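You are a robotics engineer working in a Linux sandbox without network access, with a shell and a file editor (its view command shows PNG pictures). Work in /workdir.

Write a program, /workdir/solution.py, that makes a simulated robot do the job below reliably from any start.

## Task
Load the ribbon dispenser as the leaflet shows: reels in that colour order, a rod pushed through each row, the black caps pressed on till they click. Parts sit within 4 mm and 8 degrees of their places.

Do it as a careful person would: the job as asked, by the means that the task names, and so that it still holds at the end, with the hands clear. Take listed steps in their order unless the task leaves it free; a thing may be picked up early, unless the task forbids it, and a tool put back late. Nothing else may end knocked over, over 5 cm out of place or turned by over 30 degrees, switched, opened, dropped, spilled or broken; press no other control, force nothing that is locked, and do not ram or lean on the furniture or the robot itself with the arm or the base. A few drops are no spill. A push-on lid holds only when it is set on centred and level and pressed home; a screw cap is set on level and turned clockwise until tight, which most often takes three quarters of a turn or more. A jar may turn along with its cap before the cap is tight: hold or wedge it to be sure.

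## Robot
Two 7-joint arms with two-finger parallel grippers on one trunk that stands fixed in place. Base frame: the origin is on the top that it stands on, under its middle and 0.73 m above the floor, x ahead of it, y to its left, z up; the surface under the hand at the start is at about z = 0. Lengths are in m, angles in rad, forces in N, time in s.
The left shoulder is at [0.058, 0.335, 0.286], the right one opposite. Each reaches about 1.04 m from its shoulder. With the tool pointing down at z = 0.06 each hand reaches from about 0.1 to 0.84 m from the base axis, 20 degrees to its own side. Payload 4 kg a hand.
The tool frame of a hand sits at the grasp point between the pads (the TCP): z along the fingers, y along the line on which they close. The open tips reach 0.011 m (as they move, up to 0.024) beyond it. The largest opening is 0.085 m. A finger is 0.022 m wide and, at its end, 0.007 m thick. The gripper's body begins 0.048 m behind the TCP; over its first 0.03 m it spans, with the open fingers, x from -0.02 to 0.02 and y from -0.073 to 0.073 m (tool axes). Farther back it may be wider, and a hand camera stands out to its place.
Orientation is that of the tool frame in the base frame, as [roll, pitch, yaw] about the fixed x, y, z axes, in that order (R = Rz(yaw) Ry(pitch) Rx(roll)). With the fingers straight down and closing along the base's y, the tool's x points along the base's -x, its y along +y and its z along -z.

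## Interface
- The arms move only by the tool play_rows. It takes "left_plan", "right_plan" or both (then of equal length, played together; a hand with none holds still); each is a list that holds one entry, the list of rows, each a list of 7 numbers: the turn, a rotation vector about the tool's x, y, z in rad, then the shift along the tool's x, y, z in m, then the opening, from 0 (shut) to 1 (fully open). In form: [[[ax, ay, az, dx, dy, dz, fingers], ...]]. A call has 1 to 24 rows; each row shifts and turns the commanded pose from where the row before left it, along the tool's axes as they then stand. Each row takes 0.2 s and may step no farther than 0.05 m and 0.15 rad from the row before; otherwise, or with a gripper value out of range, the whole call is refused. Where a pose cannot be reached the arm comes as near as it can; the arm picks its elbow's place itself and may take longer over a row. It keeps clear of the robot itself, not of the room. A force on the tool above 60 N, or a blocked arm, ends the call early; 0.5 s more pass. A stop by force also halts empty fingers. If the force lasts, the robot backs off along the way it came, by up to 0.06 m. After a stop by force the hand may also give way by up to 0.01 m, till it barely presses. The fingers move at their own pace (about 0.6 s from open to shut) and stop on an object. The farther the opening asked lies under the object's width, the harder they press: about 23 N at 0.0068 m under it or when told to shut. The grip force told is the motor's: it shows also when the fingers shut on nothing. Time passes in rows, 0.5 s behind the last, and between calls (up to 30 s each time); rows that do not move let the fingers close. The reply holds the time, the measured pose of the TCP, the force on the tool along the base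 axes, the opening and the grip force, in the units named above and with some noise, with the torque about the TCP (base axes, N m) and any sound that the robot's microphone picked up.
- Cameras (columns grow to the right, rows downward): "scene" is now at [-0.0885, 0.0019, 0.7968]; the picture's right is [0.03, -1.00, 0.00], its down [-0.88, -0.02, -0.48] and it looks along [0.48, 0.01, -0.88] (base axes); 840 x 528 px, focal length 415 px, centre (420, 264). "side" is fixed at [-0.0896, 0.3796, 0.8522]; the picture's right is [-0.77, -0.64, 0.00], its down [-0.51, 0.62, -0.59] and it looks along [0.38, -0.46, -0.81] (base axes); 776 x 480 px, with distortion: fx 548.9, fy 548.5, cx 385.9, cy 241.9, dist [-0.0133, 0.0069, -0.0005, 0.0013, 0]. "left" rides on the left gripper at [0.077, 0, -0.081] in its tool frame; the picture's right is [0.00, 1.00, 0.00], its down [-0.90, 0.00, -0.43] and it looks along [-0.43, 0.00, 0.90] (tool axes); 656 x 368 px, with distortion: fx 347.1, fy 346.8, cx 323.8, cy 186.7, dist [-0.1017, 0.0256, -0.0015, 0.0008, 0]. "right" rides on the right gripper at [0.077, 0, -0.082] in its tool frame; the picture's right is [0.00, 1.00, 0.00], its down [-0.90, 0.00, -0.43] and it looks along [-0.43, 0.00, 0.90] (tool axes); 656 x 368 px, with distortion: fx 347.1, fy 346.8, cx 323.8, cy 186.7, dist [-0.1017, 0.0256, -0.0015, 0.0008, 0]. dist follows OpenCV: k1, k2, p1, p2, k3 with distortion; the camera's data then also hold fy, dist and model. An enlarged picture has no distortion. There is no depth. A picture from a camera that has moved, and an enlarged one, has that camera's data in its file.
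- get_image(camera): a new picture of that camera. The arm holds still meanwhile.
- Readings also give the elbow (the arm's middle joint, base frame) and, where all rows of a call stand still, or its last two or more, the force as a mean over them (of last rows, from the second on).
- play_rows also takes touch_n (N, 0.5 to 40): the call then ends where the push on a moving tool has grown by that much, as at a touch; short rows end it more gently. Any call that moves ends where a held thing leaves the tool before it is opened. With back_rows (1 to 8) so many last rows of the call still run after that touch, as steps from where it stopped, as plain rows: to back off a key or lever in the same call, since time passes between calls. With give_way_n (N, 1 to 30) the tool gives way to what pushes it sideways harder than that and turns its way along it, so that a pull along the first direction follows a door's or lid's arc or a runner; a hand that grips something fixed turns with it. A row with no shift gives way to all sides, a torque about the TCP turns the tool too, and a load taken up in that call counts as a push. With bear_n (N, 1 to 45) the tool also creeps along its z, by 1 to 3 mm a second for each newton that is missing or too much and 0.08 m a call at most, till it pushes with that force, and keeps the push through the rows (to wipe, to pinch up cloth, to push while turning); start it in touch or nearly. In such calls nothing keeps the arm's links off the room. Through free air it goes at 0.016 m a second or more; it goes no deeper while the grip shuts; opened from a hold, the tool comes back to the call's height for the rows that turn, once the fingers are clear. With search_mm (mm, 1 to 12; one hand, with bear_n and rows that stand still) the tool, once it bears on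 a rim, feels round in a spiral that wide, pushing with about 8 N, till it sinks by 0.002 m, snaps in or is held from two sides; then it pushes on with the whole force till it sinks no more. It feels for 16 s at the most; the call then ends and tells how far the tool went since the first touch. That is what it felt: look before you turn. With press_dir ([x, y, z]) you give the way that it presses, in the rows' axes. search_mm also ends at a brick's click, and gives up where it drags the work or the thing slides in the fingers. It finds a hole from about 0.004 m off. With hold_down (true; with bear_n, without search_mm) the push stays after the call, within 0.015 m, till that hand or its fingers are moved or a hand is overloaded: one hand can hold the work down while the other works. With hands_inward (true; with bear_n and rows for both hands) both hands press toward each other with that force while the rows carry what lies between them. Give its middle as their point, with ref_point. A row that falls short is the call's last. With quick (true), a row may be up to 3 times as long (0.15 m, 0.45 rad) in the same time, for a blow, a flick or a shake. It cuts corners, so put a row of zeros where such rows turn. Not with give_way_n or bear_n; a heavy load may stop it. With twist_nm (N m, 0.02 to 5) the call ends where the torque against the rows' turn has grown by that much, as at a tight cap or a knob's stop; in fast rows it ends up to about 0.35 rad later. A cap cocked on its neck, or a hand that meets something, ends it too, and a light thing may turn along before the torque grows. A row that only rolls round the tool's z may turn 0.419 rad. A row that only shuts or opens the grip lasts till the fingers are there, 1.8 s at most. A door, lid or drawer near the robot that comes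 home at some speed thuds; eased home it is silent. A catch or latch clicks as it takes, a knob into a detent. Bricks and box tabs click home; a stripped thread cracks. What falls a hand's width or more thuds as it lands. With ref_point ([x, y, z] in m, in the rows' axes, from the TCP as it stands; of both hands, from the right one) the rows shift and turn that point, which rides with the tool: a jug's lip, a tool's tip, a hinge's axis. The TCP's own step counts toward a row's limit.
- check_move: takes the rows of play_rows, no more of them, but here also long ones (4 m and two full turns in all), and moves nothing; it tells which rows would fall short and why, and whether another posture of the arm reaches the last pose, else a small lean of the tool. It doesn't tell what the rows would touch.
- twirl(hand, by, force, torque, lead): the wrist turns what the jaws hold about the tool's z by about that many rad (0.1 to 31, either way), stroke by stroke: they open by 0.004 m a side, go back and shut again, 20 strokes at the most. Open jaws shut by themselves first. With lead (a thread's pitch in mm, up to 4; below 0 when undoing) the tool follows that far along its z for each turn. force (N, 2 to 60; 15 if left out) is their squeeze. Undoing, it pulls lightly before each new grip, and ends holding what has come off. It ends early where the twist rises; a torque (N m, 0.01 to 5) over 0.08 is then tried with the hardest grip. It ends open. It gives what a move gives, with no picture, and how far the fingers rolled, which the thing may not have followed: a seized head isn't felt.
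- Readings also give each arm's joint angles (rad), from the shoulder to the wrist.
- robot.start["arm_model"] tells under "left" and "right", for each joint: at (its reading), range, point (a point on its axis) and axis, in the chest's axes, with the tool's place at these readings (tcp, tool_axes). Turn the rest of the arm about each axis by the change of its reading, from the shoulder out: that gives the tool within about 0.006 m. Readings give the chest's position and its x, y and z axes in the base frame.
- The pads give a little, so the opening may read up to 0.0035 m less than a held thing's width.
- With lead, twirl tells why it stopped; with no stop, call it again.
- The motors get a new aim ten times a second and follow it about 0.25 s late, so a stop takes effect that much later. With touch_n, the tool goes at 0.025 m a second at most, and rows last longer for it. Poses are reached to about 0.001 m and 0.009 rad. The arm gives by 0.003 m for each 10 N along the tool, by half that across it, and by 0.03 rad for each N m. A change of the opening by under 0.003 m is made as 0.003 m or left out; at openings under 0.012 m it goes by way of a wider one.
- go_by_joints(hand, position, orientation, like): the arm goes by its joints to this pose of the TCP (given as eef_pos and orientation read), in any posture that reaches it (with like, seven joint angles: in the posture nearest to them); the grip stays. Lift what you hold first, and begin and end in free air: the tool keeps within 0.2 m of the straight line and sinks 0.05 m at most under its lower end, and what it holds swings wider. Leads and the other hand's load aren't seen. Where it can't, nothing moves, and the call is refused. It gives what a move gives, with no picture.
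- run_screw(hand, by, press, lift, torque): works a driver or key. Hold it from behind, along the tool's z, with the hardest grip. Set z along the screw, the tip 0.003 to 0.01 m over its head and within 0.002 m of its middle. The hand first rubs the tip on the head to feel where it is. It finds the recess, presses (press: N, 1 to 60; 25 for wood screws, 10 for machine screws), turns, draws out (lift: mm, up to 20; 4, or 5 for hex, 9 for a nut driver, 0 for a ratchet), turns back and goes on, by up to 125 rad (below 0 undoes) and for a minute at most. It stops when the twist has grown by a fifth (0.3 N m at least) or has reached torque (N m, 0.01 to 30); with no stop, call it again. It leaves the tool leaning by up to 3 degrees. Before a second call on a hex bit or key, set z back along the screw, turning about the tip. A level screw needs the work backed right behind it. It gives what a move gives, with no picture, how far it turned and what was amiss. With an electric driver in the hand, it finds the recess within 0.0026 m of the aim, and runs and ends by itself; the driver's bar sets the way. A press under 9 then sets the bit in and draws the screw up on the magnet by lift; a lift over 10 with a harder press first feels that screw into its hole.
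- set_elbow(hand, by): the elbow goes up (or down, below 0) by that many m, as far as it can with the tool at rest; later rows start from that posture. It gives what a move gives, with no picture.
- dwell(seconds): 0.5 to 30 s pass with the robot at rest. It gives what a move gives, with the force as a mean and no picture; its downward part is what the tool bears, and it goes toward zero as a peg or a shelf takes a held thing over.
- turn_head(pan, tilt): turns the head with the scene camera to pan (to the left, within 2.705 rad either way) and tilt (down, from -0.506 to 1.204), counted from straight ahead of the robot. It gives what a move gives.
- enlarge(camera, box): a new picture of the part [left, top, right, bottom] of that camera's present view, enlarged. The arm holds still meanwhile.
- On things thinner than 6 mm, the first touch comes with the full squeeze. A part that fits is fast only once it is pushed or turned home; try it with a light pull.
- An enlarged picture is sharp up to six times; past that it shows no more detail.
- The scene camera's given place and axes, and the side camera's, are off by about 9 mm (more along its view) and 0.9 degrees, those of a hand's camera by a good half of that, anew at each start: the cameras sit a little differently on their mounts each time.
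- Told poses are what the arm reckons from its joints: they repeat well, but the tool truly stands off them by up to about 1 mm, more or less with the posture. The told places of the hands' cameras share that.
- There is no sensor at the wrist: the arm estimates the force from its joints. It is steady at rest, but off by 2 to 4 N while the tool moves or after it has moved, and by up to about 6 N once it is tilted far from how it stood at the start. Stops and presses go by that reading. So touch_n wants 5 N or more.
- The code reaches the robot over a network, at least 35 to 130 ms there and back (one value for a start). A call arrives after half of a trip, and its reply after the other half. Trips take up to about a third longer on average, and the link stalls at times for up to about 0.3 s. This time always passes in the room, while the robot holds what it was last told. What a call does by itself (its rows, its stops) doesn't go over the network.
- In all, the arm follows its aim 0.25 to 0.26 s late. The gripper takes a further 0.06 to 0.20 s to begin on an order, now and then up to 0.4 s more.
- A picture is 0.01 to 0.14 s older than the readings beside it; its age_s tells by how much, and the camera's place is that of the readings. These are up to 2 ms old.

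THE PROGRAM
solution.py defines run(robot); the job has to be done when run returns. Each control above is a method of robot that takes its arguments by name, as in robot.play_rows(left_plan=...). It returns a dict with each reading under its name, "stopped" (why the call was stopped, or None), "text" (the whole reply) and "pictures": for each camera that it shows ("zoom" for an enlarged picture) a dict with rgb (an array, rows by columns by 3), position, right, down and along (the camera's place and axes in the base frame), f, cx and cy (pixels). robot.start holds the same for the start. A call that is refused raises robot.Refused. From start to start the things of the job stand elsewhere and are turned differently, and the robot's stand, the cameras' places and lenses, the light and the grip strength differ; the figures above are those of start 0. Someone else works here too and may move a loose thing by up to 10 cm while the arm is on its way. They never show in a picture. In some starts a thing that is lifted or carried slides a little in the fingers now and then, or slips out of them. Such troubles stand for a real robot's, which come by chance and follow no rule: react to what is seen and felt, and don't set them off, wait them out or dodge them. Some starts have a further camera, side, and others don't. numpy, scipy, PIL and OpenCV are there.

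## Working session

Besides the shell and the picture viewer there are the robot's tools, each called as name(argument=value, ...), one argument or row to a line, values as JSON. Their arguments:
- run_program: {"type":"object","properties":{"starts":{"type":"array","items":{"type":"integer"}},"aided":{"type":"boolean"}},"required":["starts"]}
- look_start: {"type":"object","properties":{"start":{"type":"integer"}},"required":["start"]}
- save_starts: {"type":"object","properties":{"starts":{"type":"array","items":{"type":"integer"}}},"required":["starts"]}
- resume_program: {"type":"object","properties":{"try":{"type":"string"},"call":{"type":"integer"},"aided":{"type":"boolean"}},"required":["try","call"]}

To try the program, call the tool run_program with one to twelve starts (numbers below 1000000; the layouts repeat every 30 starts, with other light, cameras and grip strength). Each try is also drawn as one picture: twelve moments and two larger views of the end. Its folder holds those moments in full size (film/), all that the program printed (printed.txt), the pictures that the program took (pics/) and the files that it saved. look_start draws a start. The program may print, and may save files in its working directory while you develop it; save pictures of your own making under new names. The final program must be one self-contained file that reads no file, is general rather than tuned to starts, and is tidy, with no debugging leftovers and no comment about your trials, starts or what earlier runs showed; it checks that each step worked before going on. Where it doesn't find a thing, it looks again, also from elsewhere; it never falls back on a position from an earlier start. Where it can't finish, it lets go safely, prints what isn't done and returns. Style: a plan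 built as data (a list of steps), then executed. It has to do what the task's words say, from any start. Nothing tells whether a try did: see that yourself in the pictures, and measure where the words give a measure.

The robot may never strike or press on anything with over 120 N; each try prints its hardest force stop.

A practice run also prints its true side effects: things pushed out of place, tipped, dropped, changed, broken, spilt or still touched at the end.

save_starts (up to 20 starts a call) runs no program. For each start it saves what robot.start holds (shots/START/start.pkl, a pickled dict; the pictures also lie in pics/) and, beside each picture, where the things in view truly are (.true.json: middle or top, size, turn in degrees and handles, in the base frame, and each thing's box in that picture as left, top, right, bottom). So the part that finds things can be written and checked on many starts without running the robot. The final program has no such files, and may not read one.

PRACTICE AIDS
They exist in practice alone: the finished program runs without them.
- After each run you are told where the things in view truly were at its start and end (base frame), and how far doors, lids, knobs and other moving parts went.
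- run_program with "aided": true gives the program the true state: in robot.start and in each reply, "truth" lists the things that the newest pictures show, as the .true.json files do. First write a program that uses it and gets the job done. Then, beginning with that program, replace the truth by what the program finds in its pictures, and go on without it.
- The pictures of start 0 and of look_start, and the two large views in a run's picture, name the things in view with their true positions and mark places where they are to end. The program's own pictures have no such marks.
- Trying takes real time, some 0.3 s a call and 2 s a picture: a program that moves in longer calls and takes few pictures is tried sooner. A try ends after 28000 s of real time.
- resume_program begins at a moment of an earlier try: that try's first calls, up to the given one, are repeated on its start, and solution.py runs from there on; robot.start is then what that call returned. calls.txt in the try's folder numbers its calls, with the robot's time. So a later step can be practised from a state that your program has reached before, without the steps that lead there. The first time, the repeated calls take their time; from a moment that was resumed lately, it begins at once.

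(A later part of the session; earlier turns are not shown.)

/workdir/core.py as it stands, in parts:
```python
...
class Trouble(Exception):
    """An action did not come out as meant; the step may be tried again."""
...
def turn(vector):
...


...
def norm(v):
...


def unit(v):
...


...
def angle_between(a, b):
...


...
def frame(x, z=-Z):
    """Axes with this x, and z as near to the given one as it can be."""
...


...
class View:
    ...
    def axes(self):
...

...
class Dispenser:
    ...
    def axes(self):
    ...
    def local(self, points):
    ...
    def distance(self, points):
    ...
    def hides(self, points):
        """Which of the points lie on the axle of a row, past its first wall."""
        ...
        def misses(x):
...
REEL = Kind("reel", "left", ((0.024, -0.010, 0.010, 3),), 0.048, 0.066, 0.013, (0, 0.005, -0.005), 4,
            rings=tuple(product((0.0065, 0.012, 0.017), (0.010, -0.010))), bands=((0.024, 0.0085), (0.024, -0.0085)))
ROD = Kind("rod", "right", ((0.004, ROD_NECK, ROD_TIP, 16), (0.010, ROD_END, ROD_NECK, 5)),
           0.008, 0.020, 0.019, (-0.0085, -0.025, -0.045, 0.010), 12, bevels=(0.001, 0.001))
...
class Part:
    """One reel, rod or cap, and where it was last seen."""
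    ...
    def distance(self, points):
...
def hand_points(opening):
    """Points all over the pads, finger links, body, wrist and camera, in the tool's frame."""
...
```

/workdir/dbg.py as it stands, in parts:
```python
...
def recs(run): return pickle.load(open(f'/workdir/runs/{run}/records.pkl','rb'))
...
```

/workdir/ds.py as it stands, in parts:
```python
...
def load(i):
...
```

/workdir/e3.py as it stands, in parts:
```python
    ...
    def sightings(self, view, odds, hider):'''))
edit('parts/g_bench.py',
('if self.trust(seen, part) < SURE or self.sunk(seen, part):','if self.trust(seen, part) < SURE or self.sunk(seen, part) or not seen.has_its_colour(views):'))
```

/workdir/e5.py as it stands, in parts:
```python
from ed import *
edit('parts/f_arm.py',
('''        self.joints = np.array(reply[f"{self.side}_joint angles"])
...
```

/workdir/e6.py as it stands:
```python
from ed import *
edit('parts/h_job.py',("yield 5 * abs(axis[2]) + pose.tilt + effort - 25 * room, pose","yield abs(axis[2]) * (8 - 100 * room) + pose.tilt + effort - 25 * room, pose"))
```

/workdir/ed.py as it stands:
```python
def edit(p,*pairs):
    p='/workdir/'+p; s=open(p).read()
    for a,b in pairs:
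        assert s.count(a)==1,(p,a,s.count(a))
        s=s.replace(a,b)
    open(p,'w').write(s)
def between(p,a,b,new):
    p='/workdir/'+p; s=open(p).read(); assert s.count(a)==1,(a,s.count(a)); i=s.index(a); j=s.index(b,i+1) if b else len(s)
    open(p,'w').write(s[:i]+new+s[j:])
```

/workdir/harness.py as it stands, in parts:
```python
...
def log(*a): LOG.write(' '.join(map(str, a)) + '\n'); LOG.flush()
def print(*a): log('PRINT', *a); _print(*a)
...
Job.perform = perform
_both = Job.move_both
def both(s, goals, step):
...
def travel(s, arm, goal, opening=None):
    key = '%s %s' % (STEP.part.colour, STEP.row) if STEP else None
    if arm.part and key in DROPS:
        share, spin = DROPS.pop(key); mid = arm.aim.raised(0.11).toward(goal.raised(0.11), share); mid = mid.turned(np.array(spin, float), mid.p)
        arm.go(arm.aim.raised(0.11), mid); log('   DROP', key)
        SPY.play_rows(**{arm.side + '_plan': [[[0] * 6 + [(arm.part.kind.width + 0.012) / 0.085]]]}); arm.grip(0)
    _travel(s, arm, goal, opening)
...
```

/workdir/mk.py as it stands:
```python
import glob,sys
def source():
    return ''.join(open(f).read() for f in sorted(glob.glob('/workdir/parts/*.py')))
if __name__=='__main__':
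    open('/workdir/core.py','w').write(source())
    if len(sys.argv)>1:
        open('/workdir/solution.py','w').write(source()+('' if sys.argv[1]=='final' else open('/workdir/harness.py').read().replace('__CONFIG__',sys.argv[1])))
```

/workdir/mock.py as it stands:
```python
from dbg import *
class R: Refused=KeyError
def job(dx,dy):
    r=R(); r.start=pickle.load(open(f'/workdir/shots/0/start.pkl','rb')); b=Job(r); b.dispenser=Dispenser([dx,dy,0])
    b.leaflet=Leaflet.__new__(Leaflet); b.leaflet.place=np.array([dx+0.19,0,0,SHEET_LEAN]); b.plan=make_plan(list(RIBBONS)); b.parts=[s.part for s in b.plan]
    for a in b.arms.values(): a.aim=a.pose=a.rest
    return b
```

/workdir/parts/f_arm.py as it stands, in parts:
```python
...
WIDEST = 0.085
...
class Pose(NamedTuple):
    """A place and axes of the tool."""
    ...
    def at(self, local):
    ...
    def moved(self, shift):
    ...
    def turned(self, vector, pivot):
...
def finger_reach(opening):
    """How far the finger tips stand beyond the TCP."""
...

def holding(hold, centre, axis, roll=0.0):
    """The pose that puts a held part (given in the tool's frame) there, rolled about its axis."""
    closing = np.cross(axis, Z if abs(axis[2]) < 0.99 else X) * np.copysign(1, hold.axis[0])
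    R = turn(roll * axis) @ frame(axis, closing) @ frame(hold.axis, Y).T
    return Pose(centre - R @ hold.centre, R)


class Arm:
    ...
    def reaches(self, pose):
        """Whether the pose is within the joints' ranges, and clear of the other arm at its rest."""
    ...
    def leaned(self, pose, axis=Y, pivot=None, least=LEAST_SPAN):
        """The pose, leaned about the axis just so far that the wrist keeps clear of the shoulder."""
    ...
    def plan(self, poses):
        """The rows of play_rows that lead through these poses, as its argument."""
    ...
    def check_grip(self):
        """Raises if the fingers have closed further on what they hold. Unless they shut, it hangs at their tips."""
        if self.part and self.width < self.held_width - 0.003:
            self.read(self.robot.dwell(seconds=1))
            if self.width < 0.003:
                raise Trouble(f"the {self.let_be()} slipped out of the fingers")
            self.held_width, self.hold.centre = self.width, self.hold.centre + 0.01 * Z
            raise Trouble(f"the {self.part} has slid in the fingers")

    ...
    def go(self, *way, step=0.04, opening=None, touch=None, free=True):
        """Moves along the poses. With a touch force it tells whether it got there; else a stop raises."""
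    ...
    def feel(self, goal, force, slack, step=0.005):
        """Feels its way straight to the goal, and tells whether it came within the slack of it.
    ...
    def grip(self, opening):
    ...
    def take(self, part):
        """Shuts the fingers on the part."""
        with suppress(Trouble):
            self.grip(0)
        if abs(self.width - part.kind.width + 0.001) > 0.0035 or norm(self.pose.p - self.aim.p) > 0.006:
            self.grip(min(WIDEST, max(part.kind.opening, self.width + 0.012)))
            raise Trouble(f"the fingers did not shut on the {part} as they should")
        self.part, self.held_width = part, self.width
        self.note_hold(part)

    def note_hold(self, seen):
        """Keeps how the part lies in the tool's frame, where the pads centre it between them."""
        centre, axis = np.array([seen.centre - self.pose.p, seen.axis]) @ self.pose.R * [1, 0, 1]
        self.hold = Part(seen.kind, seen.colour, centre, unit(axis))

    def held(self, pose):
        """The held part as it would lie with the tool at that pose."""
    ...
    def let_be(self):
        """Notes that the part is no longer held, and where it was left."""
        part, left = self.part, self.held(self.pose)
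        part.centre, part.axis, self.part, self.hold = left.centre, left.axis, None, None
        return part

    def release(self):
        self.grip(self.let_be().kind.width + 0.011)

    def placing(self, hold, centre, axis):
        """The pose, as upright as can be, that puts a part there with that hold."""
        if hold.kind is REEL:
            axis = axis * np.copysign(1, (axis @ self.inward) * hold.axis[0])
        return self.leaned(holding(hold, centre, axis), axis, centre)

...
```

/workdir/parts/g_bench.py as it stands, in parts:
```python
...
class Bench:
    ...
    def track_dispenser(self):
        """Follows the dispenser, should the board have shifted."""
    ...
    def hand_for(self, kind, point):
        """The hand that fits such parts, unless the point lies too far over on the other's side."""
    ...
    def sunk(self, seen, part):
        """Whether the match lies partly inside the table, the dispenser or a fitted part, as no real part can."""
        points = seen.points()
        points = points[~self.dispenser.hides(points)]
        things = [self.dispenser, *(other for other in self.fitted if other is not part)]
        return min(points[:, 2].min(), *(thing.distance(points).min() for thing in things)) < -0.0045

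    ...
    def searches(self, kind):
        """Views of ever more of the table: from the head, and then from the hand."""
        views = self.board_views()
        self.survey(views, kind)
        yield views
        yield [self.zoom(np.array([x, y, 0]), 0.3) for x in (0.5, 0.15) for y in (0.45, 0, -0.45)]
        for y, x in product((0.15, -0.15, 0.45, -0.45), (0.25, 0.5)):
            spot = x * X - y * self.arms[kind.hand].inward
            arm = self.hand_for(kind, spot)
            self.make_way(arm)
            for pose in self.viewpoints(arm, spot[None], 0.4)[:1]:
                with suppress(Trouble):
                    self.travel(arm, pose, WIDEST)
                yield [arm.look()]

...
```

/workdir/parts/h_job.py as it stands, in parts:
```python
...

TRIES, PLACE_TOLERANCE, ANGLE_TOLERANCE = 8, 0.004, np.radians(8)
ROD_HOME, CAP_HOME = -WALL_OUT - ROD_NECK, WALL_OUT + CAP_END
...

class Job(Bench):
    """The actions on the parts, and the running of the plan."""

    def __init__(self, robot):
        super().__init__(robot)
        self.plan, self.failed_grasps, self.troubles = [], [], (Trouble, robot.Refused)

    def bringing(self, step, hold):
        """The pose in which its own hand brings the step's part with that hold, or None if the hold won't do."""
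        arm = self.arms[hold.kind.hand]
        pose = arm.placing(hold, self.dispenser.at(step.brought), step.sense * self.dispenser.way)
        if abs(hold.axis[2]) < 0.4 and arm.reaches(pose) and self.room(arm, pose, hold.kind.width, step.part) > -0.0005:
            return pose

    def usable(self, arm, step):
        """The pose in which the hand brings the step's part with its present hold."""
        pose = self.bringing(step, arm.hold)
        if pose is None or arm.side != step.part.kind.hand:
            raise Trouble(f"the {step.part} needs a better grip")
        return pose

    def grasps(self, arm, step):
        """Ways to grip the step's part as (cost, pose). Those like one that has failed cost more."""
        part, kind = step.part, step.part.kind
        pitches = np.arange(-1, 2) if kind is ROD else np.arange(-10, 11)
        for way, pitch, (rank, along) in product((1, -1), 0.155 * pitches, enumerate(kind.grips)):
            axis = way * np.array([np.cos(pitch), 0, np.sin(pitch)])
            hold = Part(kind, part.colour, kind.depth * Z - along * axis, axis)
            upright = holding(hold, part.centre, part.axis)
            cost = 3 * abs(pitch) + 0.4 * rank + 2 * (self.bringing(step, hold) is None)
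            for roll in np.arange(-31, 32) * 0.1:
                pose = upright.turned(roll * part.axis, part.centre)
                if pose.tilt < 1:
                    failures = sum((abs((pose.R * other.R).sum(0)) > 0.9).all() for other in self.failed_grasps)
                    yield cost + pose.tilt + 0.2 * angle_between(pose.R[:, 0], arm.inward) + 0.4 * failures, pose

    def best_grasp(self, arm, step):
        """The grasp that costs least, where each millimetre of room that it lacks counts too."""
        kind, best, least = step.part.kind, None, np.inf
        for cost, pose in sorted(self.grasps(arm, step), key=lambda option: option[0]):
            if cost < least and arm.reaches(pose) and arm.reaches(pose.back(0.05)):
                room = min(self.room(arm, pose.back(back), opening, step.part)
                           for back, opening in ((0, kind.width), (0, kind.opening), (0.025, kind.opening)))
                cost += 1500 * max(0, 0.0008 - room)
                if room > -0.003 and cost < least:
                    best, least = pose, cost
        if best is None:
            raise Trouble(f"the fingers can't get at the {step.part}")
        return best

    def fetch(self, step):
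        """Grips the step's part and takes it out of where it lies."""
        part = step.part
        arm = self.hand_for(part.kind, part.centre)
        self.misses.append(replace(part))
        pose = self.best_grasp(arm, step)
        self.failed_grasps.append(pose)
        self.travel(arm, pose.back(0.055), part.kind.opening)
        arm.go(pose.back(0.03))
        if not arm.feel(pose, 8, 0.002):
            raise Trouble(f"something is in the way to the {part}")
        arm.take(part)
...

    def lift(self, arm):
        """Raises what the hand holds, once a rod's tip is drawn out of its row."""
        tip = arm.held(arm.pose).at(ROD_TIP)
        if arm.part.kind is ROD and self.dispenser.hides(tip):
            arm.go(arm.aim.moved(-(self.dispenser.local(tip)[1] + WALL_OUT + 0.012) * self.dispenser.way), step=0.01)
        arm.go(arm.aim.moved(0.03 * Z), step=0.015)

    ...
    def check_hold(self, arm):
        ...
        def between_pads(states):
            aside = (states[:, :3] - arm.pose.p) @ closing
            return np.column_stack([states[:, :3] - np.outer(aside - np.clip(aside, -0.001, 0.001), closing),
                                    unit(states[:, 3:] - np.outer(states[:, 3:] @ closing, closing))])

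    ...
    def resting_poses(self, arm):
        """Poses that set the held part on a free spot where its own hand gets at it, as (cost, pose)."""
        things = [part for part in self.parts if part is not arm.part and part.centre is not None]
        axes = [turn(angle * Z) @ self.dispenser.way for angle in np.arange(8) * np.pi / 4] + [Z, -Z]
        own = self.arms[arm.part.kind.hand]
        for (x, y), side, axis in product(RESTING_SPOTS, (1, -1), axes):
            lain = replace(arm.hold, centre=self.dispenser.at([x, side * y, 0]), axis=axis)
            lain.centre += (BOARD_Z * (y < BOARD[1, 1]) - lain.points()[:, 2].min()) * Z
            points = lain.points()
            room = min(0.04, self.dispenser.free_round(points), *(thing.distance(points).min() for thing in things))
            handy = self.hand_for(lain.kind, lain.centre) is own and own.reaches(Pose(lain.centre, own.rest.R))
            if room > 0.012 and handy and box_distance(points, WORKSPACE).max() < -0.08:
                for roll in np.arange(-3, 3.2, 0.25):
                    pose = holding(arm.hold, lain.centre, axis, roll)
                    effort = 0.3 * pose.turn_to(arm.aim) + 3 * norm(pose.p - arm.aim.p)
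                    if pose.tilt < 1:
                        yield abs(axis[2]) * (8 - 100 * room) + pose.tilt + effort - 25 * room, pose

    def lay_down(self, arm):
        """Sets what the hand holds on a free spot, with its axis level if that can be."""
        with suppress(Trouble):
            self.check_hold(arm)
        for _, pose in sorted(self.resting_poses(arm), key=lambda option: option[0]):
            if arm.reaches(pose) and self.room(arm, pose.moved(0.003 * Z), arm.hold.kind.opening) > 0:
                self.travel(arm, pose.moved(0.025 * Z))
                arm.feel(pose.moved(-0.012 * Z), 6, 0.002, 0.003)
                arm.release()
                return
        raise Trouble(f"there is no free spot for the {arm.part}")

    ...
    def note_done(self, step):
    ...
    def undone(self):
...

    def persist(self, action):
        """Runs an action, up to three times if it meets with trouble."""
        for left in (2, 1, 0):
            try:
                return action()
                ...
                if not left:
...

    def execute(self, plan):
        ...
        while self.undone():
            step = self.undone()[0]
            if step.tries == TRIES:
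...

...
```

```bash
cd /workdir && cp -r parts parts_bak_0645 && cat > e7.py <<'E'
from ed import *
edit('parts/f_arm.py',
('''def holding(hold, centre, axis, roll=0.0):
    """The pose that puts a held part (given in the tool's frame) there, rolled about its axis."""
    closing = np.cross(axis, Z if abs(axis[2]) < 0.99 else X) * np.copysign(1, hold.axis[0])
    R = turn(roll * axis) @ frame(axis, closing) @ frame(hold.axis, Y).T
    return Pose(centre - R @ hold.centre, R)
''','''def squared(axes):
    """Axes in the tool's frame as the pads leave them: lying along their faces, or straight across."""
    return unit(axes * np.where(abs(axes[..., 1:2]) > 0.7, Y, X + Z))


class Hold(Part):
    """A part as it lies in the tool's frame, gripped by its flank or by its two end faces."""

    @property
    def by_faces(self):
        return abs(self.axis[1]) > 0.7

    @property
    def width(self):
        return 2 * self.kind.bodies[0][2] if self.by_faces else self.kind.width

    @property
    def opening(self):
        return self.width + 0.008 if self.by_faces else self.kind.opening

    def tool_for(self, centre, axis, roll=0.0):
        """The pose of the tool that puts the part there, rolled about its axis from the most upright one."""
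        R = turn(roll * axis) @ frame(axis, -Z if abs(axis[2]) < 0.99 else X) @ frame(self.axis, Z).T
        return Pose(centre - R @ self.centre, R)
'''),
('''        if abs(self.width - part.kind.width + 0.001) > 0.0035 or norm(self.pose.p - self.aim.p) > 0.006:
            self.grip(min(WIDEST, max(part.kind.opening, self.width + 0.012)))
            raise Trouble(f"the fingers did not shut on the {part} as they should")
        self.part, self.held_width = part, self.width
        self.note_hold(part)
''','''        self.note_hold(part)
        if abs(self.width - self.hold.width + 0.001) > 0.0035 or norm(self.pose.p - self.aim.p) > 0.006:
            self.grip(min(WIDEST, max(self.hold.opening, self.width + 0.012)))
            raise Trouble(f"the fingers did not shut on the {part} as they should")
        self.part, self.held_width = part, self.width
'''),
('''@ self.pose.R * [1, 0, 1]
        self.hold = Part(seen.kind, seen.colour, centre, unit(axis))''','''@ self.pose.R
        self.hold = Hold(seen.kind, seen.colour, centre * [1, 0, 1], squared(axis))'''),
('''        part.centre, part.axis, self.part, self.hold = left.centre, left.axis, None, None''','''        part.centre, part.axis, self.part = left.centre, left.axis, None'''),
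('''        self.grip(self.let_be().kind.width + 0.011)''','''        self.let_be()
        self.grip(self.hold.width + 0.011)'''),
('self.leaned(holding(hold, centre, axis), axis, centre)','self.leaned(hold.tool_for(centre, axis), axis, centre)'))
between('parts/h_job.py','    def bringing(','    def usable(','''    def bringing(self, step, hold):
        """The pose in which its own hand brings the step's part with that hold, or None if the hold won't do."""
        arm = self.arms[hold.kind.hand]
        pose = arm.placing(hold, self.dispenser.at(step.brought), step.sense * self.dispenser.way)
        if norm(hold.axis[1:]) < 0.4 and arm.reaches(pose) and self.room(arm, pose, hold.width, step.part) > -0.0005:
            return pose

''')
between('parts/h_job.py','    def grasps(','    def lift(','''    def grasps(self, arm, step):
        """Ways to grip the step's part as (cost, pose, hold). Those like one that has failed there cost more."""
        part = step.part
        failed = [pose.R for pose in self.failed_grasps if part.distance(pose.p) < 0.03]
        for cost, hold in holds(part):
            upright = hold.tool_for(part.centre, part.axis)
            cost += 2 * (self.bringing(step, hold) is None)
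            for roll in np.arange(-31, 32) * 0.1:
                pose = upright.turned(roll * part.axis, part.centre)
                if pose.tilt < 1:
                    failures = sum((abs((pose.R * other).sum(0)) > 0.9).all() for other in failed)
                    yield cost + pose.tilt + 0.2 * angle_between(pose.R[:, 0], arm.inward) + 1.5 * failures, pose, hold

    def best_grasp(self, arm, step):
        """The pose and the opening of the grasp that costs least, where each millimetre of room lacking counts too."""
        best, least = None, np.inf
        for cost, pose, hold in sorted(self.grasps(arm, step), key=lambda option: option[0]):
            if cost < least and arm.reaches(pose) and arm.reaches(pose.back(0.05)):
                room = min(self.room(arm, pose.back(back), opening, step.part)
                           for back, opening in ((0, hold.width), (0, hold.opening), (0.025, hold.opening)))
                cost += 1500 * max(0, 0.0008 - room)
                if room > -0.003 and cost < least:
                    best, least = (pose, hold.opening), cost
        if best is None:
            raise Trouble(f"the fingers can't get at the {step.part}")
        return best

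    def fetch(self, step):
        """Grips the step's part and takes it out of where it lies."""
        part = step.part
        arm = self.hand_for(part.kind, part.centre)
        self.misses.append(replace(part))
        pose, opening = self.best_grasp(arm, step)
        self.failed_grasps.append(pose)
        self.travel(arm, pose.back(0.055), opening)
        arm.go(pose.back(0.03))
        if not arm.feel(pose, 8, 0.002):
            raise Trouble(f"something is in the way to the {part}")
        arm.take(part)
        self.misses.pop()
        self.failed_grasps.clear()
        self.lift(arm)
        self.track_dispenser()
        return arm

''')
edit('parts/h_job.py',
('''class Job(Bench):''','''def holds(part):
    """Ways in which the part may lie in the fingers, as (cost, hold). A slanting rod lies in the pads' corners."""
    kind = part.kind
    pitches = 0.155 * np.array((-6, -4.5, -3, -1, 0, 1, 3, 4.5, 6) if kind is ROD else range(-10, 11))
    for way in (1, -1):
        for pitch, (rank, along) in product(pitches, enumerate(kind.grips)):
            axis = way * np.array([np.cos(pitch), 0, np.sin(pitch)])
            depth = kind.depth + 0.009 * abs(np.tan(pitch)) * (kind is ROD)
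            yield 3 * abs(pitch) + 0.4 * rank, Hold(kind, part.colour, depth * Z - along * axis, axis)
        if kind is not ROD:
            yield 0.5, Hold(kind, part.colour, (finger_reach(0.02) + kind.width / 6) * Z, way * Y)


class Job(Bench):'''),
('''unit(states[:, 3:] - np.outer(states[:, 3:] @ closing, closing))])''','''squared(states[:, 3:] @ arm.pose.R) @ arm.pose.R.T])'''),
('''lain = replace(arm.hold, centre=self.dispenser.at([x, side * y, 0]), axis=axis)''','''lain = replace(arm.part, centre=self.dispenser.at([x, side * y, 0]), axis=axis)'''),
('holding(arm.hold, lain.centre, axis, roll)','arm.hold.tool_for(lain.centre, axis, roll)'),
('arm.hold.kind.opening','arm.hold.opening'),
('TRIES, PLACE_TOLERANCE, ANGLE_TOLERANCE = 8,','TRIES, PLACE_TOLERANCE, ANGLE_TOLERANCE = 9,'),
('''    def persist(''','''    def next_step(self):
        """The first step that is undone. A reel that keeps failing waits for other reels to get out of its way."""
        reels = [step for step in self.undone() if step.part.kind is REEL]
        return min(reels, key=lambda step: step.tries // 3) if reels else self.undone()[0]

    def persist('''),
('step = self.undone()[0]','step = self.next_step()'))
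edit('parts/g_bench.py',
('''        """Whether the match lies partly inside the table, the dispenser or a fitted part, as no real part can."""
        points = seen.points()
        points = points[~self.dispenser.hides(points)]
''','''        """Whether the match lies inside the table, the dispenser, a cradle or a fitted part, as no real part can."""
        if self.dispenser.distance(seen.centre[None])[0] < 0 and not self.dispenser.hides(seen.centre):
            return True
        points = seen.points()
        points = points[~self.dispenser.hides(points)]
'''),
('product((0.15, -0.15, 0.45, -0.45), (0.25, 0.5))','product((0.3, 0, -0.3, 0.5, -0.5), (0.25, 0.5))'))
edit('harness.py',('arm.part.kind.width + 0.012','arm.hold.width + 0.012'))
E
python3 e7.py && python3 mk.py && awk 'length>120' parts/*.py; python3 lint.py; cat > t32.py <<'E'
from mock import *
import time
def setup(dx,dy,k):
    b=job(dx,dy); D=b.dispenser
    for p,(i,j) in zip(b.parts,((1,1),(0,0),(1,3),(0,2),(1,2),(0,1),(1,0),(0,3))): p.centre=D.at([(-.043,.052)[i],.16+.052*j,.036]); p.axis=-Y
    for p,x in zip(b.parts[8:10],(-.082,-.124)): p.centre=D.at([x,-.218,.026]); p.axis=unit(Y+.04*Z)
    for p,y in zip(b.parts[10:],(.124,.179)): p.centre=D.at([-.113,y,.022]); p.axis=-Y
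    for s in b.plan[:k]: b.note_done(s)
    return b,b.plan[k]
def chain(b,s):
    out=[]
    for k in range(5):
        arm=b.hand_for(s.part.kind,s.part.centre); t=time.time()
        try: g,o=b.best_grasp(arm,s)
        except Trouble: return out+['NOGRASP']
        arm.pose=arm.aim=g; arm.note_hold(s.part); h=arm.hold; arm.part=s.part
        out.append('[%s t%.1f p%.1f r%.1f]'%('F' if h.by_faces else 'a',g.tilt,h.axis[2],1000*b.room(arm,g,o)))
        if b.bringing(s,h) is not None and arm.side==s.part.kind.hand: arm.part=None; return out+['ok']
        for c,p in sorted(b.resting_poses(arm),key=lambda o:o[0]):
            if arm.reaches(p) and b.room(arm,p.moved(0.003*Z),h.opening)>0: break
        else: arm.part=None; return out+['NOSPOT']
        h=arm.held(p); s.part.centre,s.part.axis=h.centre,h.axis; arm.part=None; out.append('%d,%d%s'%(*b.dispenser.local(h.centre)[:2]*1000,'^'*int(abs(h.axis[2])>.5)))
    return out+['LOOP']
if __name__=='__main__':
  for dx,dy,k,c,a in ((.285,-.02,3,(.2878,.1607,.036),(.29,.96,0)),(.335,-.12,11,(.3285,.058,.021),(-.32,-.95,.03)),(.285,-.12,9,(.1803,-.322,.018),(.02,1,-.04)),(.285,-.07,9,(.1803,-.29,.018),(.02,1,-.04)),(.285,-.12,8,(.1803,-.322,.018),(.02,1,-.04)),(.285,-.02,8,(.1803,-.24,.018),(.02,1,-.04))):
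    b,s=setup(dx,dy,k); s.part.centre,s.part.axis=np.array(c),unit(np.array(a)); t=time.time(); print(s,*chain(b,s),'%.1fs'%(time.time()-t))
  for dx,dy in ((.285,-.12),(.285,-.07),(.285,-.02),(.335,-.12),(.335,.08)):
    print(dx,dy,*[' '.join(chain(*setup(dx,dy,k))).replace(' ok','').replace('a t','').replace(' p0.0','').replace(' p-0.0','') for k in range(12)])
E
python3 t32.py
```

```text
unused: ['run']
green reel of the far row [F t0.0 p0.0 r16.9] 10,110 [a t0.0 p0.0 r19.8] ok 2.0s
black cap of the near row [F t0.0 p-0.0 r3.4] 10,110 [a t0.0 p0.0 r1.3] ok 2.1s
wood rod of the near row [a t0.7 p-0.6 r-0.2] 95,-209 [a t0.0 p-0.0 r4.9] ok 3.3s
wood rod of the near row [a t0.7 p-0.6 r0.9] 95,-210 [a t0.0 p-0.0 r5.1] ok 2.5s
wood rod of the far row [a t0.7 p0.6 r-1.5] 49,-209 [a t0.0 p0.0 r5.1] ok 3.4s
wood rod of the far row [a t0.5 p-0.4 r-1.5] 10,-210 [a t0.0 p-0.0 r5.1] ok 3.6s
0.285 -0.12 [0.0 r11.7] [0.0 r11.7] [0.0 r11.7] [0.0 r11.7] [0.0 r11.7] [0.0 r11.7] [0.0 r11.7] [0.1 r9.2] [0.4 r2.1] [0.5 r0.8] [0.0 r6.6] [0.0 r6.6]
0.285 -0.07 [0.0 r11.7] [0.0 r11.7] [0.0 r11.7] [0.1 r9.2] [0.0 r11.7] [0.0 r11.7] [0.0 r11.7] [0.2 r6.4] [0.4 r2.1] [0.5 r0.8] [0.0 r6.6] [0.1 r4.7]
0.285 -0.02 [0.0 r11.7] [0.0 r11.7] [0.0 r11.7] [0.2 r6.4] [0.0 r11.7] [0.1 r9.2] [0.0 r11.7] [0.2 r6.4] [0.4 r2.1] [0.5 r0.8] [0.0 r6.6] [0.3 r0.1]
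0.335 -0.12 [0.0 r11.7] [0.0 r11.7] [0.0 r11.7] [0.0 r11.7] [0.0 r11.7] [0.0 r11.7] [0.0 r11.7] [0.0 r11.7] [0.2 r2.9] [0.4 r2.1] [0.0 r6.6] [0.0 r6.6]
0.335 0.08 [0.0 r11.7] [0.0 r11.7] [0.0 r11.7] [0.1 r9.2] [0.0 r11.7] [0.1 r9.2] [0.0 r11.7] [0.1 r9.2] [0.0 r2.7] [0.1 r2.9] [0.2 r2.4] [0.3 r0.1]
```

```bash
cd /workdir && cat > e8.py <<'E'
from ed import *
edit('parts/h_job.py',('yield 0.5, Hold(','yield 2, Hold('))
edit('harness.py',('_both = Job.move_both','''_best = Job.best_grasp
def best(s, arm, step):
    p, o = _best(s, arm, step); log('   GRASP', step.part, 'axis', np.round(step.part.axis @ p.R, 1).tolist(), 'tilt %.2f room %.1f' % (p.tilt, 1000 * s.room(arm, p, o, step.part))); return p, o
Job.best_grasp = best
_both = Job.move_both'''))
E
python3 e8.py && python3 mk.py "{'random':(2,1,2),'spin':0.15}"
```

```text
(no output)
```

run_program(
  starts=[96,250,311,527],
  aided=true,
)

```text
start 96: the program ran to its end; ended at 468 s after 296 calls; force stops 0; side effects: none; picture: runs/039_start96/film.png
truly, at the start (base frame, m): green ribbon reel middle [0.242, 0.196, 0.036], turned 0.0 degrees; teal ribbon reel middle [0.337, 0.04, 0.036], turned 0.0 degrees; blue ribbon reel middle [0.242, 0.092, 0.036], turned 0.0 degrees; purple ribbon reel middle [0.337, 0.144, 0.036], turned 0.0 degrees; wooden rod middle [0.203, -0.338, 0.027], turned -157.0 degrees; pink ribbon reel middle [0.242, 0.144, 0.036], turned 0.0 degrees; red ribbon reel middle [0.337, 0.196, 0.036], turned 0.0 degrees; orange ribbon reel middle [0.242, 0.04, 0.036], turned 0.0 degrees; yellow ribbon reel middle [0.337, 0.092, 0.036], turned 0.0 degrees; wooden rod middle [0.161, -0.338, 0.027], turned -157.0 degrees; black end cap middle [0.172, 0.004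, 0.022], turned 0.0 degrees; black end cap middle [0.172, 0.059, 0.022], turned 0.0 degrees; ribbon leaflet middle [0.547, -0.096, 0.133], turned -85.0 degrees; ribbon dispenser middle [0.285, -0.12, 0.036], turned -90.0 degrees; ribbon work board middle [0.275, -0.12, 0.013], turned -90.0 degrees
truly, at the end (base frame, m): green ribbon reel middle [0.246, -0.073, 0.042], turned -180.0 degrees; teal ribbon reel middle [0.244, -0.105, 0.042], turned 180.0 degrees; blue ribbon reel middle [0.246, -0.137, 0.042], turned 0.0 degrees; purple ribbon reel middle [0.246, -0.168, 0.042], turned 0.0 degrees; wooden rod middle [0.203, -0.338, 0.026], turned -170.0 degrees; pink ribbon reel middle [0.326, -0.073, 0.042], turned 0.0 degrees; red ribbon reel middle [0.326, -0.104, 0.042], turned 0.0 degrees; orange ribbon reel middle [0.326, -0.136, 0.042], turned 0.0 degrees; yellow ribbon reel middle [0.328, 0.342, 0.024], turned 178.0 degrees; wooden rod middle [0.161, -0.338, 0.026], turned -170.0 degrees; black end cap middle [0.172, 0.004, 0.022], turned 0.0 degrees; black end cap middle [0.172, 0.059, 0.022], turned 0.0 degrees; ribbon dispenser middle [0.285, -0.12, 0.036], turned -90.0 degrees; ribbon leaflet middle [0.547, -0.096, 0.133], turned -85.0 degrees
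yellow reel of the far row: the yellow reel slipped out of the fingers
yellow reel of the far row: the fingers did not shut on the yellow reel as they should
yellow reel of the far row: the yellow reel needs a better grip
green reel of the near row: the green reel slipped out of the fingers
yellow reel of the far row: the yellow reel needs a better grip
Once more: the left arm was stopped: stopped in row 7 (left hand): the arm was blocked; the commanded pose is now the measured one
Once more: the left arm was stopped: stopped in row 2 (left hand): the arm was blocked; the commanded pose is now the measured one
Stopped: the left arm fell short of its aim
Not done: yellow reel of the far row, wood rod of the far row, wood rod of the near row, black cap of the far row, black cap of the near row

start 250: the program ran to its end; ended at 903 s after 552 calls; force stops 0; side effects: none; picture: runs/039_start250/film.png
truly, at the start (base frame, m): green ribbon reel middle [0.292, 0.196, 0.036], turned 0.0 degrees; teal ribbon reel middle [0.387, 0.04, 0.036], turned 0.0 degrees; blue ribbon reel middle [0.292, 0.092, 0.036], turned 0.0 degrees; purple ribbon reel middle [0.387, 0.144, 0.036], turned 0.0 degrees; wooden rod middle [0.253, -0.337, 0.027], turned -157.0 degrees; pink ribbon reel middle [0.292, 0.144, 0.036], turned 0.0 degrees; red ribbon reel middle [0.387, 0.196, 0.036], turned 0.0 degrees; orange ribbon reel middle [0.292, 0.04, 0.036], turned 0.0 degrees; yellow ribbon reel middle [0.387, 0.092, 0.036], turned 0.0 degrees; wooden rod middle [0.211, -0.338, 0.027], turned -157.0 degrees; black end cap middle [0.222, 0.004, 0.022], turned 0.0 degrees; black end cap middle [0.222, 0.059, 0.022], turned 0.0 degrees; ribbon leaflet middle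 [0.598, -0.057, 0.133], turned -85.0 degrees; ribbon dispenser middle [0.335, -0.12, 0.036], turned -90.0 degrees; ribbon work board middle [0.325, -0.12, 0.013], turned -90.0 degrees
truly, at the end (base frame, m): green ribbon reel middle [0.296, -0.071, 0.042], turned 0.0 degrees; teal ribbon reel middle [0.296, -0.103, 0.042], turned 0.0 degrees; blue ribbon reel middle [0.296, -0.135, 0.042], turned 0.0 degrees; purple ribbon reel middle [0.296, -0.166, 0.042], turned 0.0 degrees; wooden rod middle [0.375, -0.124, 0.041], turned -180.0 degrees; pink ribbon reel middle [0.375, -0.071, 0.042], turned 0.0 degrees; red ribbon reel middle [0.375, -0.103, 0.042], turned 0.0 degrees; orange ribbon reel middle [0.376, -0.135, 0.042], turned 0.0 degrees; yellow ribbon reel middle [0.376, -0.166, 0.042], turned 0.0 degrees; wooden rod middle [0.295, -0.125, 0.041], turned -180.0 degrees; black end cap middle [0.375, -0.036, 0.041], turned -180.0 degrees; black end cap middle [0.295, -0.036, 0.041], turned -180.0 degrees; ribbon dispenser middle [0.335, -0.119, 0.036], turned -90.0 degrees
pink reel of the far row: the pink reel slipped out of the fingers
pink reel of the far row: the pink reel needs a better grip
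purple reel of the near row: the purple reel slipped out of the fingers
purple reel of the near row: something is in the way to the purple reel
wood rod of the far row: the wood rod slipped out of the fingers
black cap of the far row: the black cap slipped out of the fingers
black cap of the far row: the black cap needs a better grip
black cap of the near row: the black cap slipped out of the fingers
Done: the dispenser is loaded.

start 311: the program ran to its end; ended at 1071 s after 654 calls; force stops 0; side effects: none; picture: runs/039_start311/film.png
truly, at the start (base frame, m): green ribbon reel middle [0.242, 0.296, 0.036], turned 0.0 degrees; teal ribbon reel middle [0.337, 0.14, 0.036], turned 0.0 degrees; blue ribbon reel middle [0.242, 0.192, 0.036], turned 0.0 degrees; purple ribbon reel middle [0.337, 0.244, 0.036], turned 0.0 degrees; wooden rod middle [0.203, -0.238, 0.027], turned -157.0 degrees; pink ribbon reel middle [0.242, 0.244, 0.036], turned 0.0 degrees; red ribbon reel middle [0.337, 0.296, 0.036], turned 0.0 degrees; orange ribbon reel middle [0.242, 0.14, 0.036], turned 0.0 degrees; yellow ribbon reel middle [0.337, 0.192, 0.036], turned 0.0 degrees; wooden rod middle [0.161, -0.238, 0.027], turned -157.0 degrees; black end cap middle [0.172, 0.104, 0.022], turned 0.0 degrees; black end cap middle [0.172, 0.159, 0.022], turned 0.0 degrees; ribbon leaflet middle [0.532, -0.029, 0.133], turned -89.0 degrees; ribbon dispenser middle [0.285, -0.02, 0.036], turned -90.0 degrees; ribbon work board middle [0.275, -0.02, 0.013], turned -90.0 degrees
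truly, at the end (base frame, m): green ribbon reel middle [0.244, 0.028, 0.042], turned -180.0 degrees; teal ribbon reel middle [0.244, -0.004, 0.042], turned 180.0 degrees; blue ribbon reel middle [0.243, -0.035, 0.042], turned -180.0 degrees; purple ribbon reel middle [0.245, -0.067, 0.042], turned 0.0 degrees; wooden rod middle [0.325, -0.025, 0.041], turned -180.0 degrees; pink ribbon reel middle [0.325, 0.028, 0.042], turned 0.0 degrees; red ribbon reel middle [0.324, -0.004, 0.042], turned 0.0 degrees; orange ribbon reel middle [0.325, -0.036, 0.042], turned 0.0 degrees; yellow ribbon reel middle [0.326, -0.067, 0.042], turned 0.0 degrees; wooden rod middle [0.245, -0.025, 0.041], turned 0.0 degrees; black end cap middle [0.244, 0.064, 0.041], turned -180.0 degrees; black end cap middle [0.324, 0.064, 0.041], turned -180.0 degrees
red reel of the far row: the red reel slipped out of the fingers
pink reel of the far row: the pink reel slipped out of the fingers
pink reel of the far row: the pink reel needs a better grip
wood rod of the near row: the wood rod slipped out of the fingers
wood rod of the near row: the wood rod needs a better grip
black cap of the far row: the black cap slipped out of the fingers
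black cap of the near row: the black cap slipped out of the fingers
Done: the dispenser is loaded.

start 527: the program ran to its end; ended at 898 s after 551 calls; force stops 0; side effects: none; picture: runs/039_start527/film.png
truly, at the start (base frame, m): green ribbon reel middle [0.242, 0.296, 0.036], turned 0.0 degrees; teal ribbon reel middle [0.337, 0.14, 0.036], turned 0.0 degrees; blue ribbon reel middle [0.242, 0.192, 0.036], turned 0.0 degrees; purple ribbon reel middle [0.337, 0.244, 0.036], turned 0.0 degrees; wooden rod middle [0.203, -0.238, 0.027], turned -157.0 degrees; pink ribbon reel middle [0.242, 0.244, 0.036], turned 0.0 degrees; red ribbon reel middle [0.337, 0.296, 0.036], turned 0.0 degrees; orange ribbon reel middle [0.242, 0.14, 0.036], turned 0.0 degrees; yellow ribbon reel middle [0.337, 0.192, 0.036], turned 0.0 degrees; wooden rod middle [0.161, -0.238, 0.027], turned -157.0 degrees; black end cap middle [0.172, 0.104, 0.022], turned 0.0 degrees; black end cap middle [0.172, 0.159, 0.022], turned 0.0 degrees; ribbon leaflet middle [0.553, 0.059, 0.133], turned -90.0 degrees; ribbon dispenser middle [0.285, -0.02, 0.036], turned -90.0 degrees; ribbon work board middle [0.275, -0.02, 0.013], turned -90.0 degrees
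truly, at the end (base frame, m): green ribbon reel middle [0.244, 0.028, 0.042], turned -179.0 degrees; teal ribbon reel middle [0.245, -0.004, 0.042], turned 0.0 degrees; blue ribbon reel middle [0.245, -0.035, 0.042], turned 0.0 degrees; purple ribbon reel middle [0.245, -0.068, 0.042], turned 0.0 degrees; wooden rod middle [0.325, -0.025, 0.041], turned -180.0 degrees; pink ribbon reel middle [0.324, 0.028, 0.042], turned -180.0 degrees; red ribbon reel middle [0.325, -0.004, 0.042], turned 0.0 degrees; orange ribbon reel middle [0.324, -0.036, 0.042], turned -180.0 degrees; yellow ribbon reel middle [0.324, -0.067, 0.042], turned 0.0 degrees; wooden rod middle [0.245, -0.026, 0.041], turned -180.0 degrees; black end cap middle [0.324, 0.063, 0.041], turned -180.0 degrees; black end cap middle [0.244, 0.063, 0.041], turned 0.0 degrees
orange reel of the far row: the orange reel slipped out of the fingers
orange reel of the far row: the orange reel needs a better grip
blue reel of the near row: the blue reel slipped out of the fingers
wood rod of the far row: the wood rod slipped out of the fingers
black cap of the far row: the black cap slipped out of the fingers
black cap of the far row: the black cap needs a better grip
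black cap of the near row: the black cap slipped out of the fingers
black cap of the near row: the black cap needs a better grip
Done: the dispenser is loaded.
```

```bash
cd /workdir && grep -v shows_done runs/039_start96/log.txt | grep -v '   fit' | awk '/STEP yellow reel of the far row try 2/{p=1} /STEP orange/{p=0} /STEP yellow reel of the far row try 4/{p=1} p' | grep -v '^  File\|^    [a-z~^]' | cut -c1-215 | head -40; python3 -c "
import cv2,glob,numpy as np
f=sorted(glob.glob('runs/039_start96/film/*.png')); print(f[-2:]); cv2.imwrite('v.png',np.hstack([cv2.resize(cv2.imread(x),(640,402)) for x in f[-2:]]))"
```

```text
STEP yellow reel of the far row try 2 call 63 t 97.4 real 63 cpu 15
   inspect [66, 69] yellow reel score 0.39 at [337.5  39.3  35.5] axis [0.02, -1.0, 0.01] err [ 2.5 40.3 13.5] true yaw -78.0 tilt 0
   sightings [70] yellow reel 0.58[337  -2  28]
   inspect [72, 74] yellow reel score 0.61 at [335.6  -2.2  21.6] axis [-0.01, 0.01, -1.0] err [ 0.6 -1.2 -0.4] true yaw -78.0 tilt 0
   GRASP yellow reel axis [-0.6, 0.0, 0.8] tilt 0.63 room 4.8
   ELBOW call 76 left [336.9 351.  601.9] [317.1 301.  618. ]
   feel left 78 calls 1 True [-0.1 -0.5  0.3] F [ 0.6 -1.1  0.2] w 66.4
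PRINT yellow reel of the far row: the fingers did not shut on the yellow reel as they should
STEP yellow reel of the far row try 3 call 86 t 135.5 real 83 cpu 20
   inspect [89, 92] yellow reel score 0.58 at [331.2  -0.   20.8] axis [0.01, 0.03, -1.0] err [ 1.2 -0.  -1.2] true yaw -78.0 tilt 0
   GRASP yellow reel axis [-0.2, -0.0, 1.0] tilt 0.14 room 4.6
   feel left 95 calls 1 True [-0.   0.2  0. ] F [-0.5 -1.1  0.2] w 66.4
PRINT yellow reel of the far row: the yellow reel needs a better grip
   check_hold [100] yellow reel score 0.47 at [332.1  -1.4  80.6] axis [0.01, 0.02, -1.0] err [ 1.1 -0.4 -1.4] true yaw -77.0 tilt 0
   feel left 103 calls 3 False [ 0.5  1.4 10.9] F [0.  0.2 2.7] w 48.1
STEP yellow reel of the far row try 4 call 265 t 408.8 real 233 cpu 48
   inspect [268, 271] yellow reel score 0.63 at [337.5 350.2   9. ] axis [0.03, 0.04, -1.0] err [ 1.5  0.2 -1. ] true yaw -75.0 tilt 0
   GRASP yellow reel axis [0.7, 0.0, 0.7] tilt 0.77 room 2.5
   feel left 276 calls 1 True [ 0.   0.3 -0. ] F [-0.4 -2.2  2.2] w 65.9
PRINT yellow reel of the far row: the yellow reel needs a better grip
   check_hold [281] yellow reel score 0.39 at [333.  351.5  67.8] axis [0.06, 0.03, -1.0] err [-3.   0.5 -2.2] true yaw -75.0 tilt 0
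   call 283 heard None stopped stopped in row 7 (left hand): the arm was blocked; the commanded pose is now the measured one
PRINT Once more: the left arm was stopped: stopped in row 7 (left hand): the arm was blocked; the commanded pose is now the measured one
   ELBOW call 283 left [235.1 523.1 615.9] [235.1 523.1 615.9]
   call 284 heard None stopped stopped in row 2 (left hand): the arm was blocked; the commanded pose is now the measured one
PRINT Once more: the left arm was stopped: stopped in row 2 (left hand): the arm was blocked; the commanded pose is now the measured one
   ELBOW call 284 left [230.8 519.1 620.9] [230.8 519.1 620.9]
   check_hold [286] yellow reel score 0.51 at [336.6 345.3 134.2] axis [0.06, -0.99, -0.1] err [-0.4 -2.7 -3.8] true yaw -172.0 tilt 82
   ELBOW call 286 left [212.9 503.  638. ] [212.9 503.  638. ]
   TROUBLE call 287 the left arm fell short of its aim goal [339.7 363.4 340. ] off [-0.3 -8.1  5.5] joints [-0.88, 0.29, -0.39, 1.66, -0.39, 1.72, 1.97] [] F [-3.1 -0.1 -0.4]
~~~~~~^^^^^^^^^^^^^^^^^^^^^^^
           ~~~~~~~~~~~~^^^^^^^^^^^^^^^^^^^^^^^^^^^^^^^^^^^^^^
                ~~~~~~~~^^^^^^^^^^^^^^^^^^^^^^
<run_path>.Trouble: the left arm fell short of its aim

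   call 288 heard None stopped stopped in row 2 (left hand): the arm was blocked (forearm on something outside); the commanded pose is now the measured one
   feel left 289 calls 5 False [ 0.9  0.8 36.1] F [-5.1  0.8  2.1] w 48.3
PRINT Stopped: the left arm fell short of its aim
PRINT Not done: yellow reel of the far row, wood rod of the far row, wood rod of the near row, black cap of the far row, black cap of the near row
END calls 296 t 467.6 real 262
['runs/039_start96/film/10_395s.png', 'runs/039_start96/film/11_468s.png']
```

View /workdir/v.png

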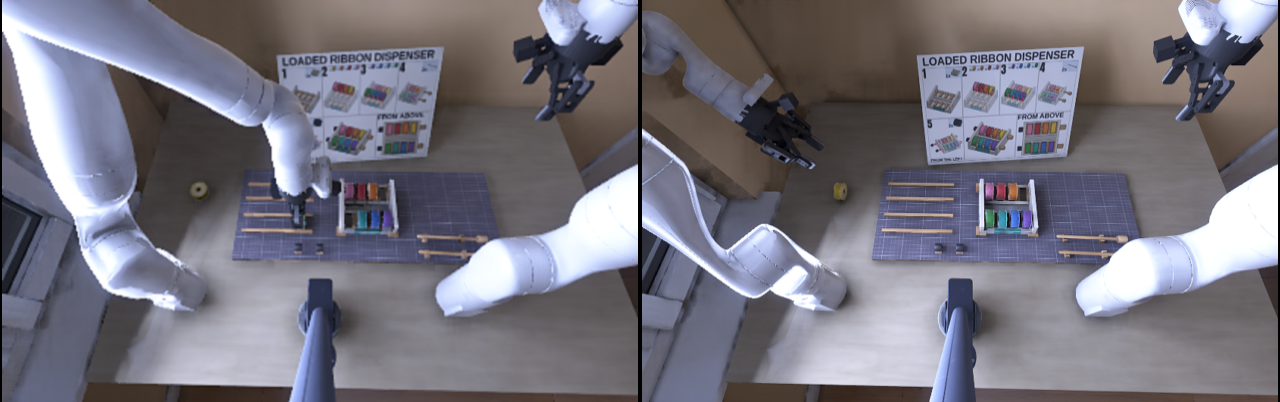

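```bash
cd /workdir && python3 - <<'E'
from mock import *
R_=recs('039_start96'); r=[r for r in R_ if r['who']=='check_hold'][-1]; P=Pose(*r['poses']['left']); b=job(.285,-.12); a=b.arms['left']
print(P.p*1000,np.round(P.R,2).tolist(),'wrist',P.back(a.hand).p*1000, 'max y of hand',P.at(hand_points(.048))[:,1].max())
m=pickle.load(open('shots/0/start.pkl','rb'))['arm_model']['left']; print(np.round(m['point'],3).tolist(), m['tcp'])
# how far out do the nominal poses go?
import glob
for run in sorted(glob.glob('runs/03[0-9]_*')):
    try: R_=recs(run[5:])
    except Exception: continue
    W={s:np.array([Pose(*r['poses'][s]).back(a.hand).p for r in R_]) for s in('left','right')}
    print(run[5:],'%.2f %.2f x %.2f'%(W['left'][:,1].max(),W['right'][:,1].min(),max(W['left'][:,0].max(),W['right'][:,0].max())),end=' | ')
E
grep -h 'outside\|was blocked' runs/*/log.txt | grep -v PRINT | cut -c1-150 | sed 's/call [0-9]*//; s/row [0-9]*//' | sort | uniq -c
```

```text
[339.4 361.  150.2] [[0.26, -0.95, -0.19], [-0.79, -0.09, -0.61], [0.56, 0.31, -0.77]] wrist [398.5 550.3 387.8] max y of hand 0.5982823610686824
[[0.06, 0.33, -0.128], [0.058, 0.335, 0.0], [0.131, 0.368, 0.195], [0.205, 0.389, 0.391], [0.385, 0.302, 0.331], [0.477, 0.261, 0.3], [0.477, 0.26, 0.133]] [0.4769, 0.2601, -0.0092]
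030_start1006 0.40 -0.40 x 0.36 | 030_start2001 0.40 -0.40 x 0.39 | 030_start3023 0.40 -0.40 x 0.40 | 030_start4045 0.40 -0.40 x 0.36 | 030_start5019 0.40 -0.40 x 0.40 | 030_start6027 0.40 -0.40 x 0.36 | 030_start7030 0.40 -0.40 x 0.39 | 030_start8012 0.40 -0.40 x 0.36 | 032_start1 0.40 -0.40 x 0.39 | 032_start7030 0.40 -0.40 x 0.39 | 034_start7030 0.40 -0.40 x 0.36 | 035_start2 0.40 -0.40 x 0.42 | 035_start201 0.40 -0.40 x 0.40 | 035_start250 0.11 -0.40 x 0.40 | 035_start319 0.40 -0.40 x 0.48 | 035_start33 0.40 -0.40 x 0.57 | 035_start96 0.17 -0.40 x 0.38 | 036_start250 0.11 -0.40 x 0.40 |       1     heard None stopped stopped in  (left hand): the arm was blocked (forearm on something outside); the commanded pose is now the measure
      1     heard None stopped stopped in  (left hand): the arm was blocked (upper arm on something outside); the commanded pose is now the measur
      6     heard None stopped stopped in  (left hand): the arm was blocked; the commanded pose is now the measured one
      1 <run_path>.Trouble: the left arm was stopped: stopped in  (left hand): the arm was blocked; the commanded pose is now the measured oneTraceback (most recent call last):
  File "<stdin>", line 11, in <module>
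IndexError: too many indices for array: array is 1-dimensional, but 2 were indexed
```

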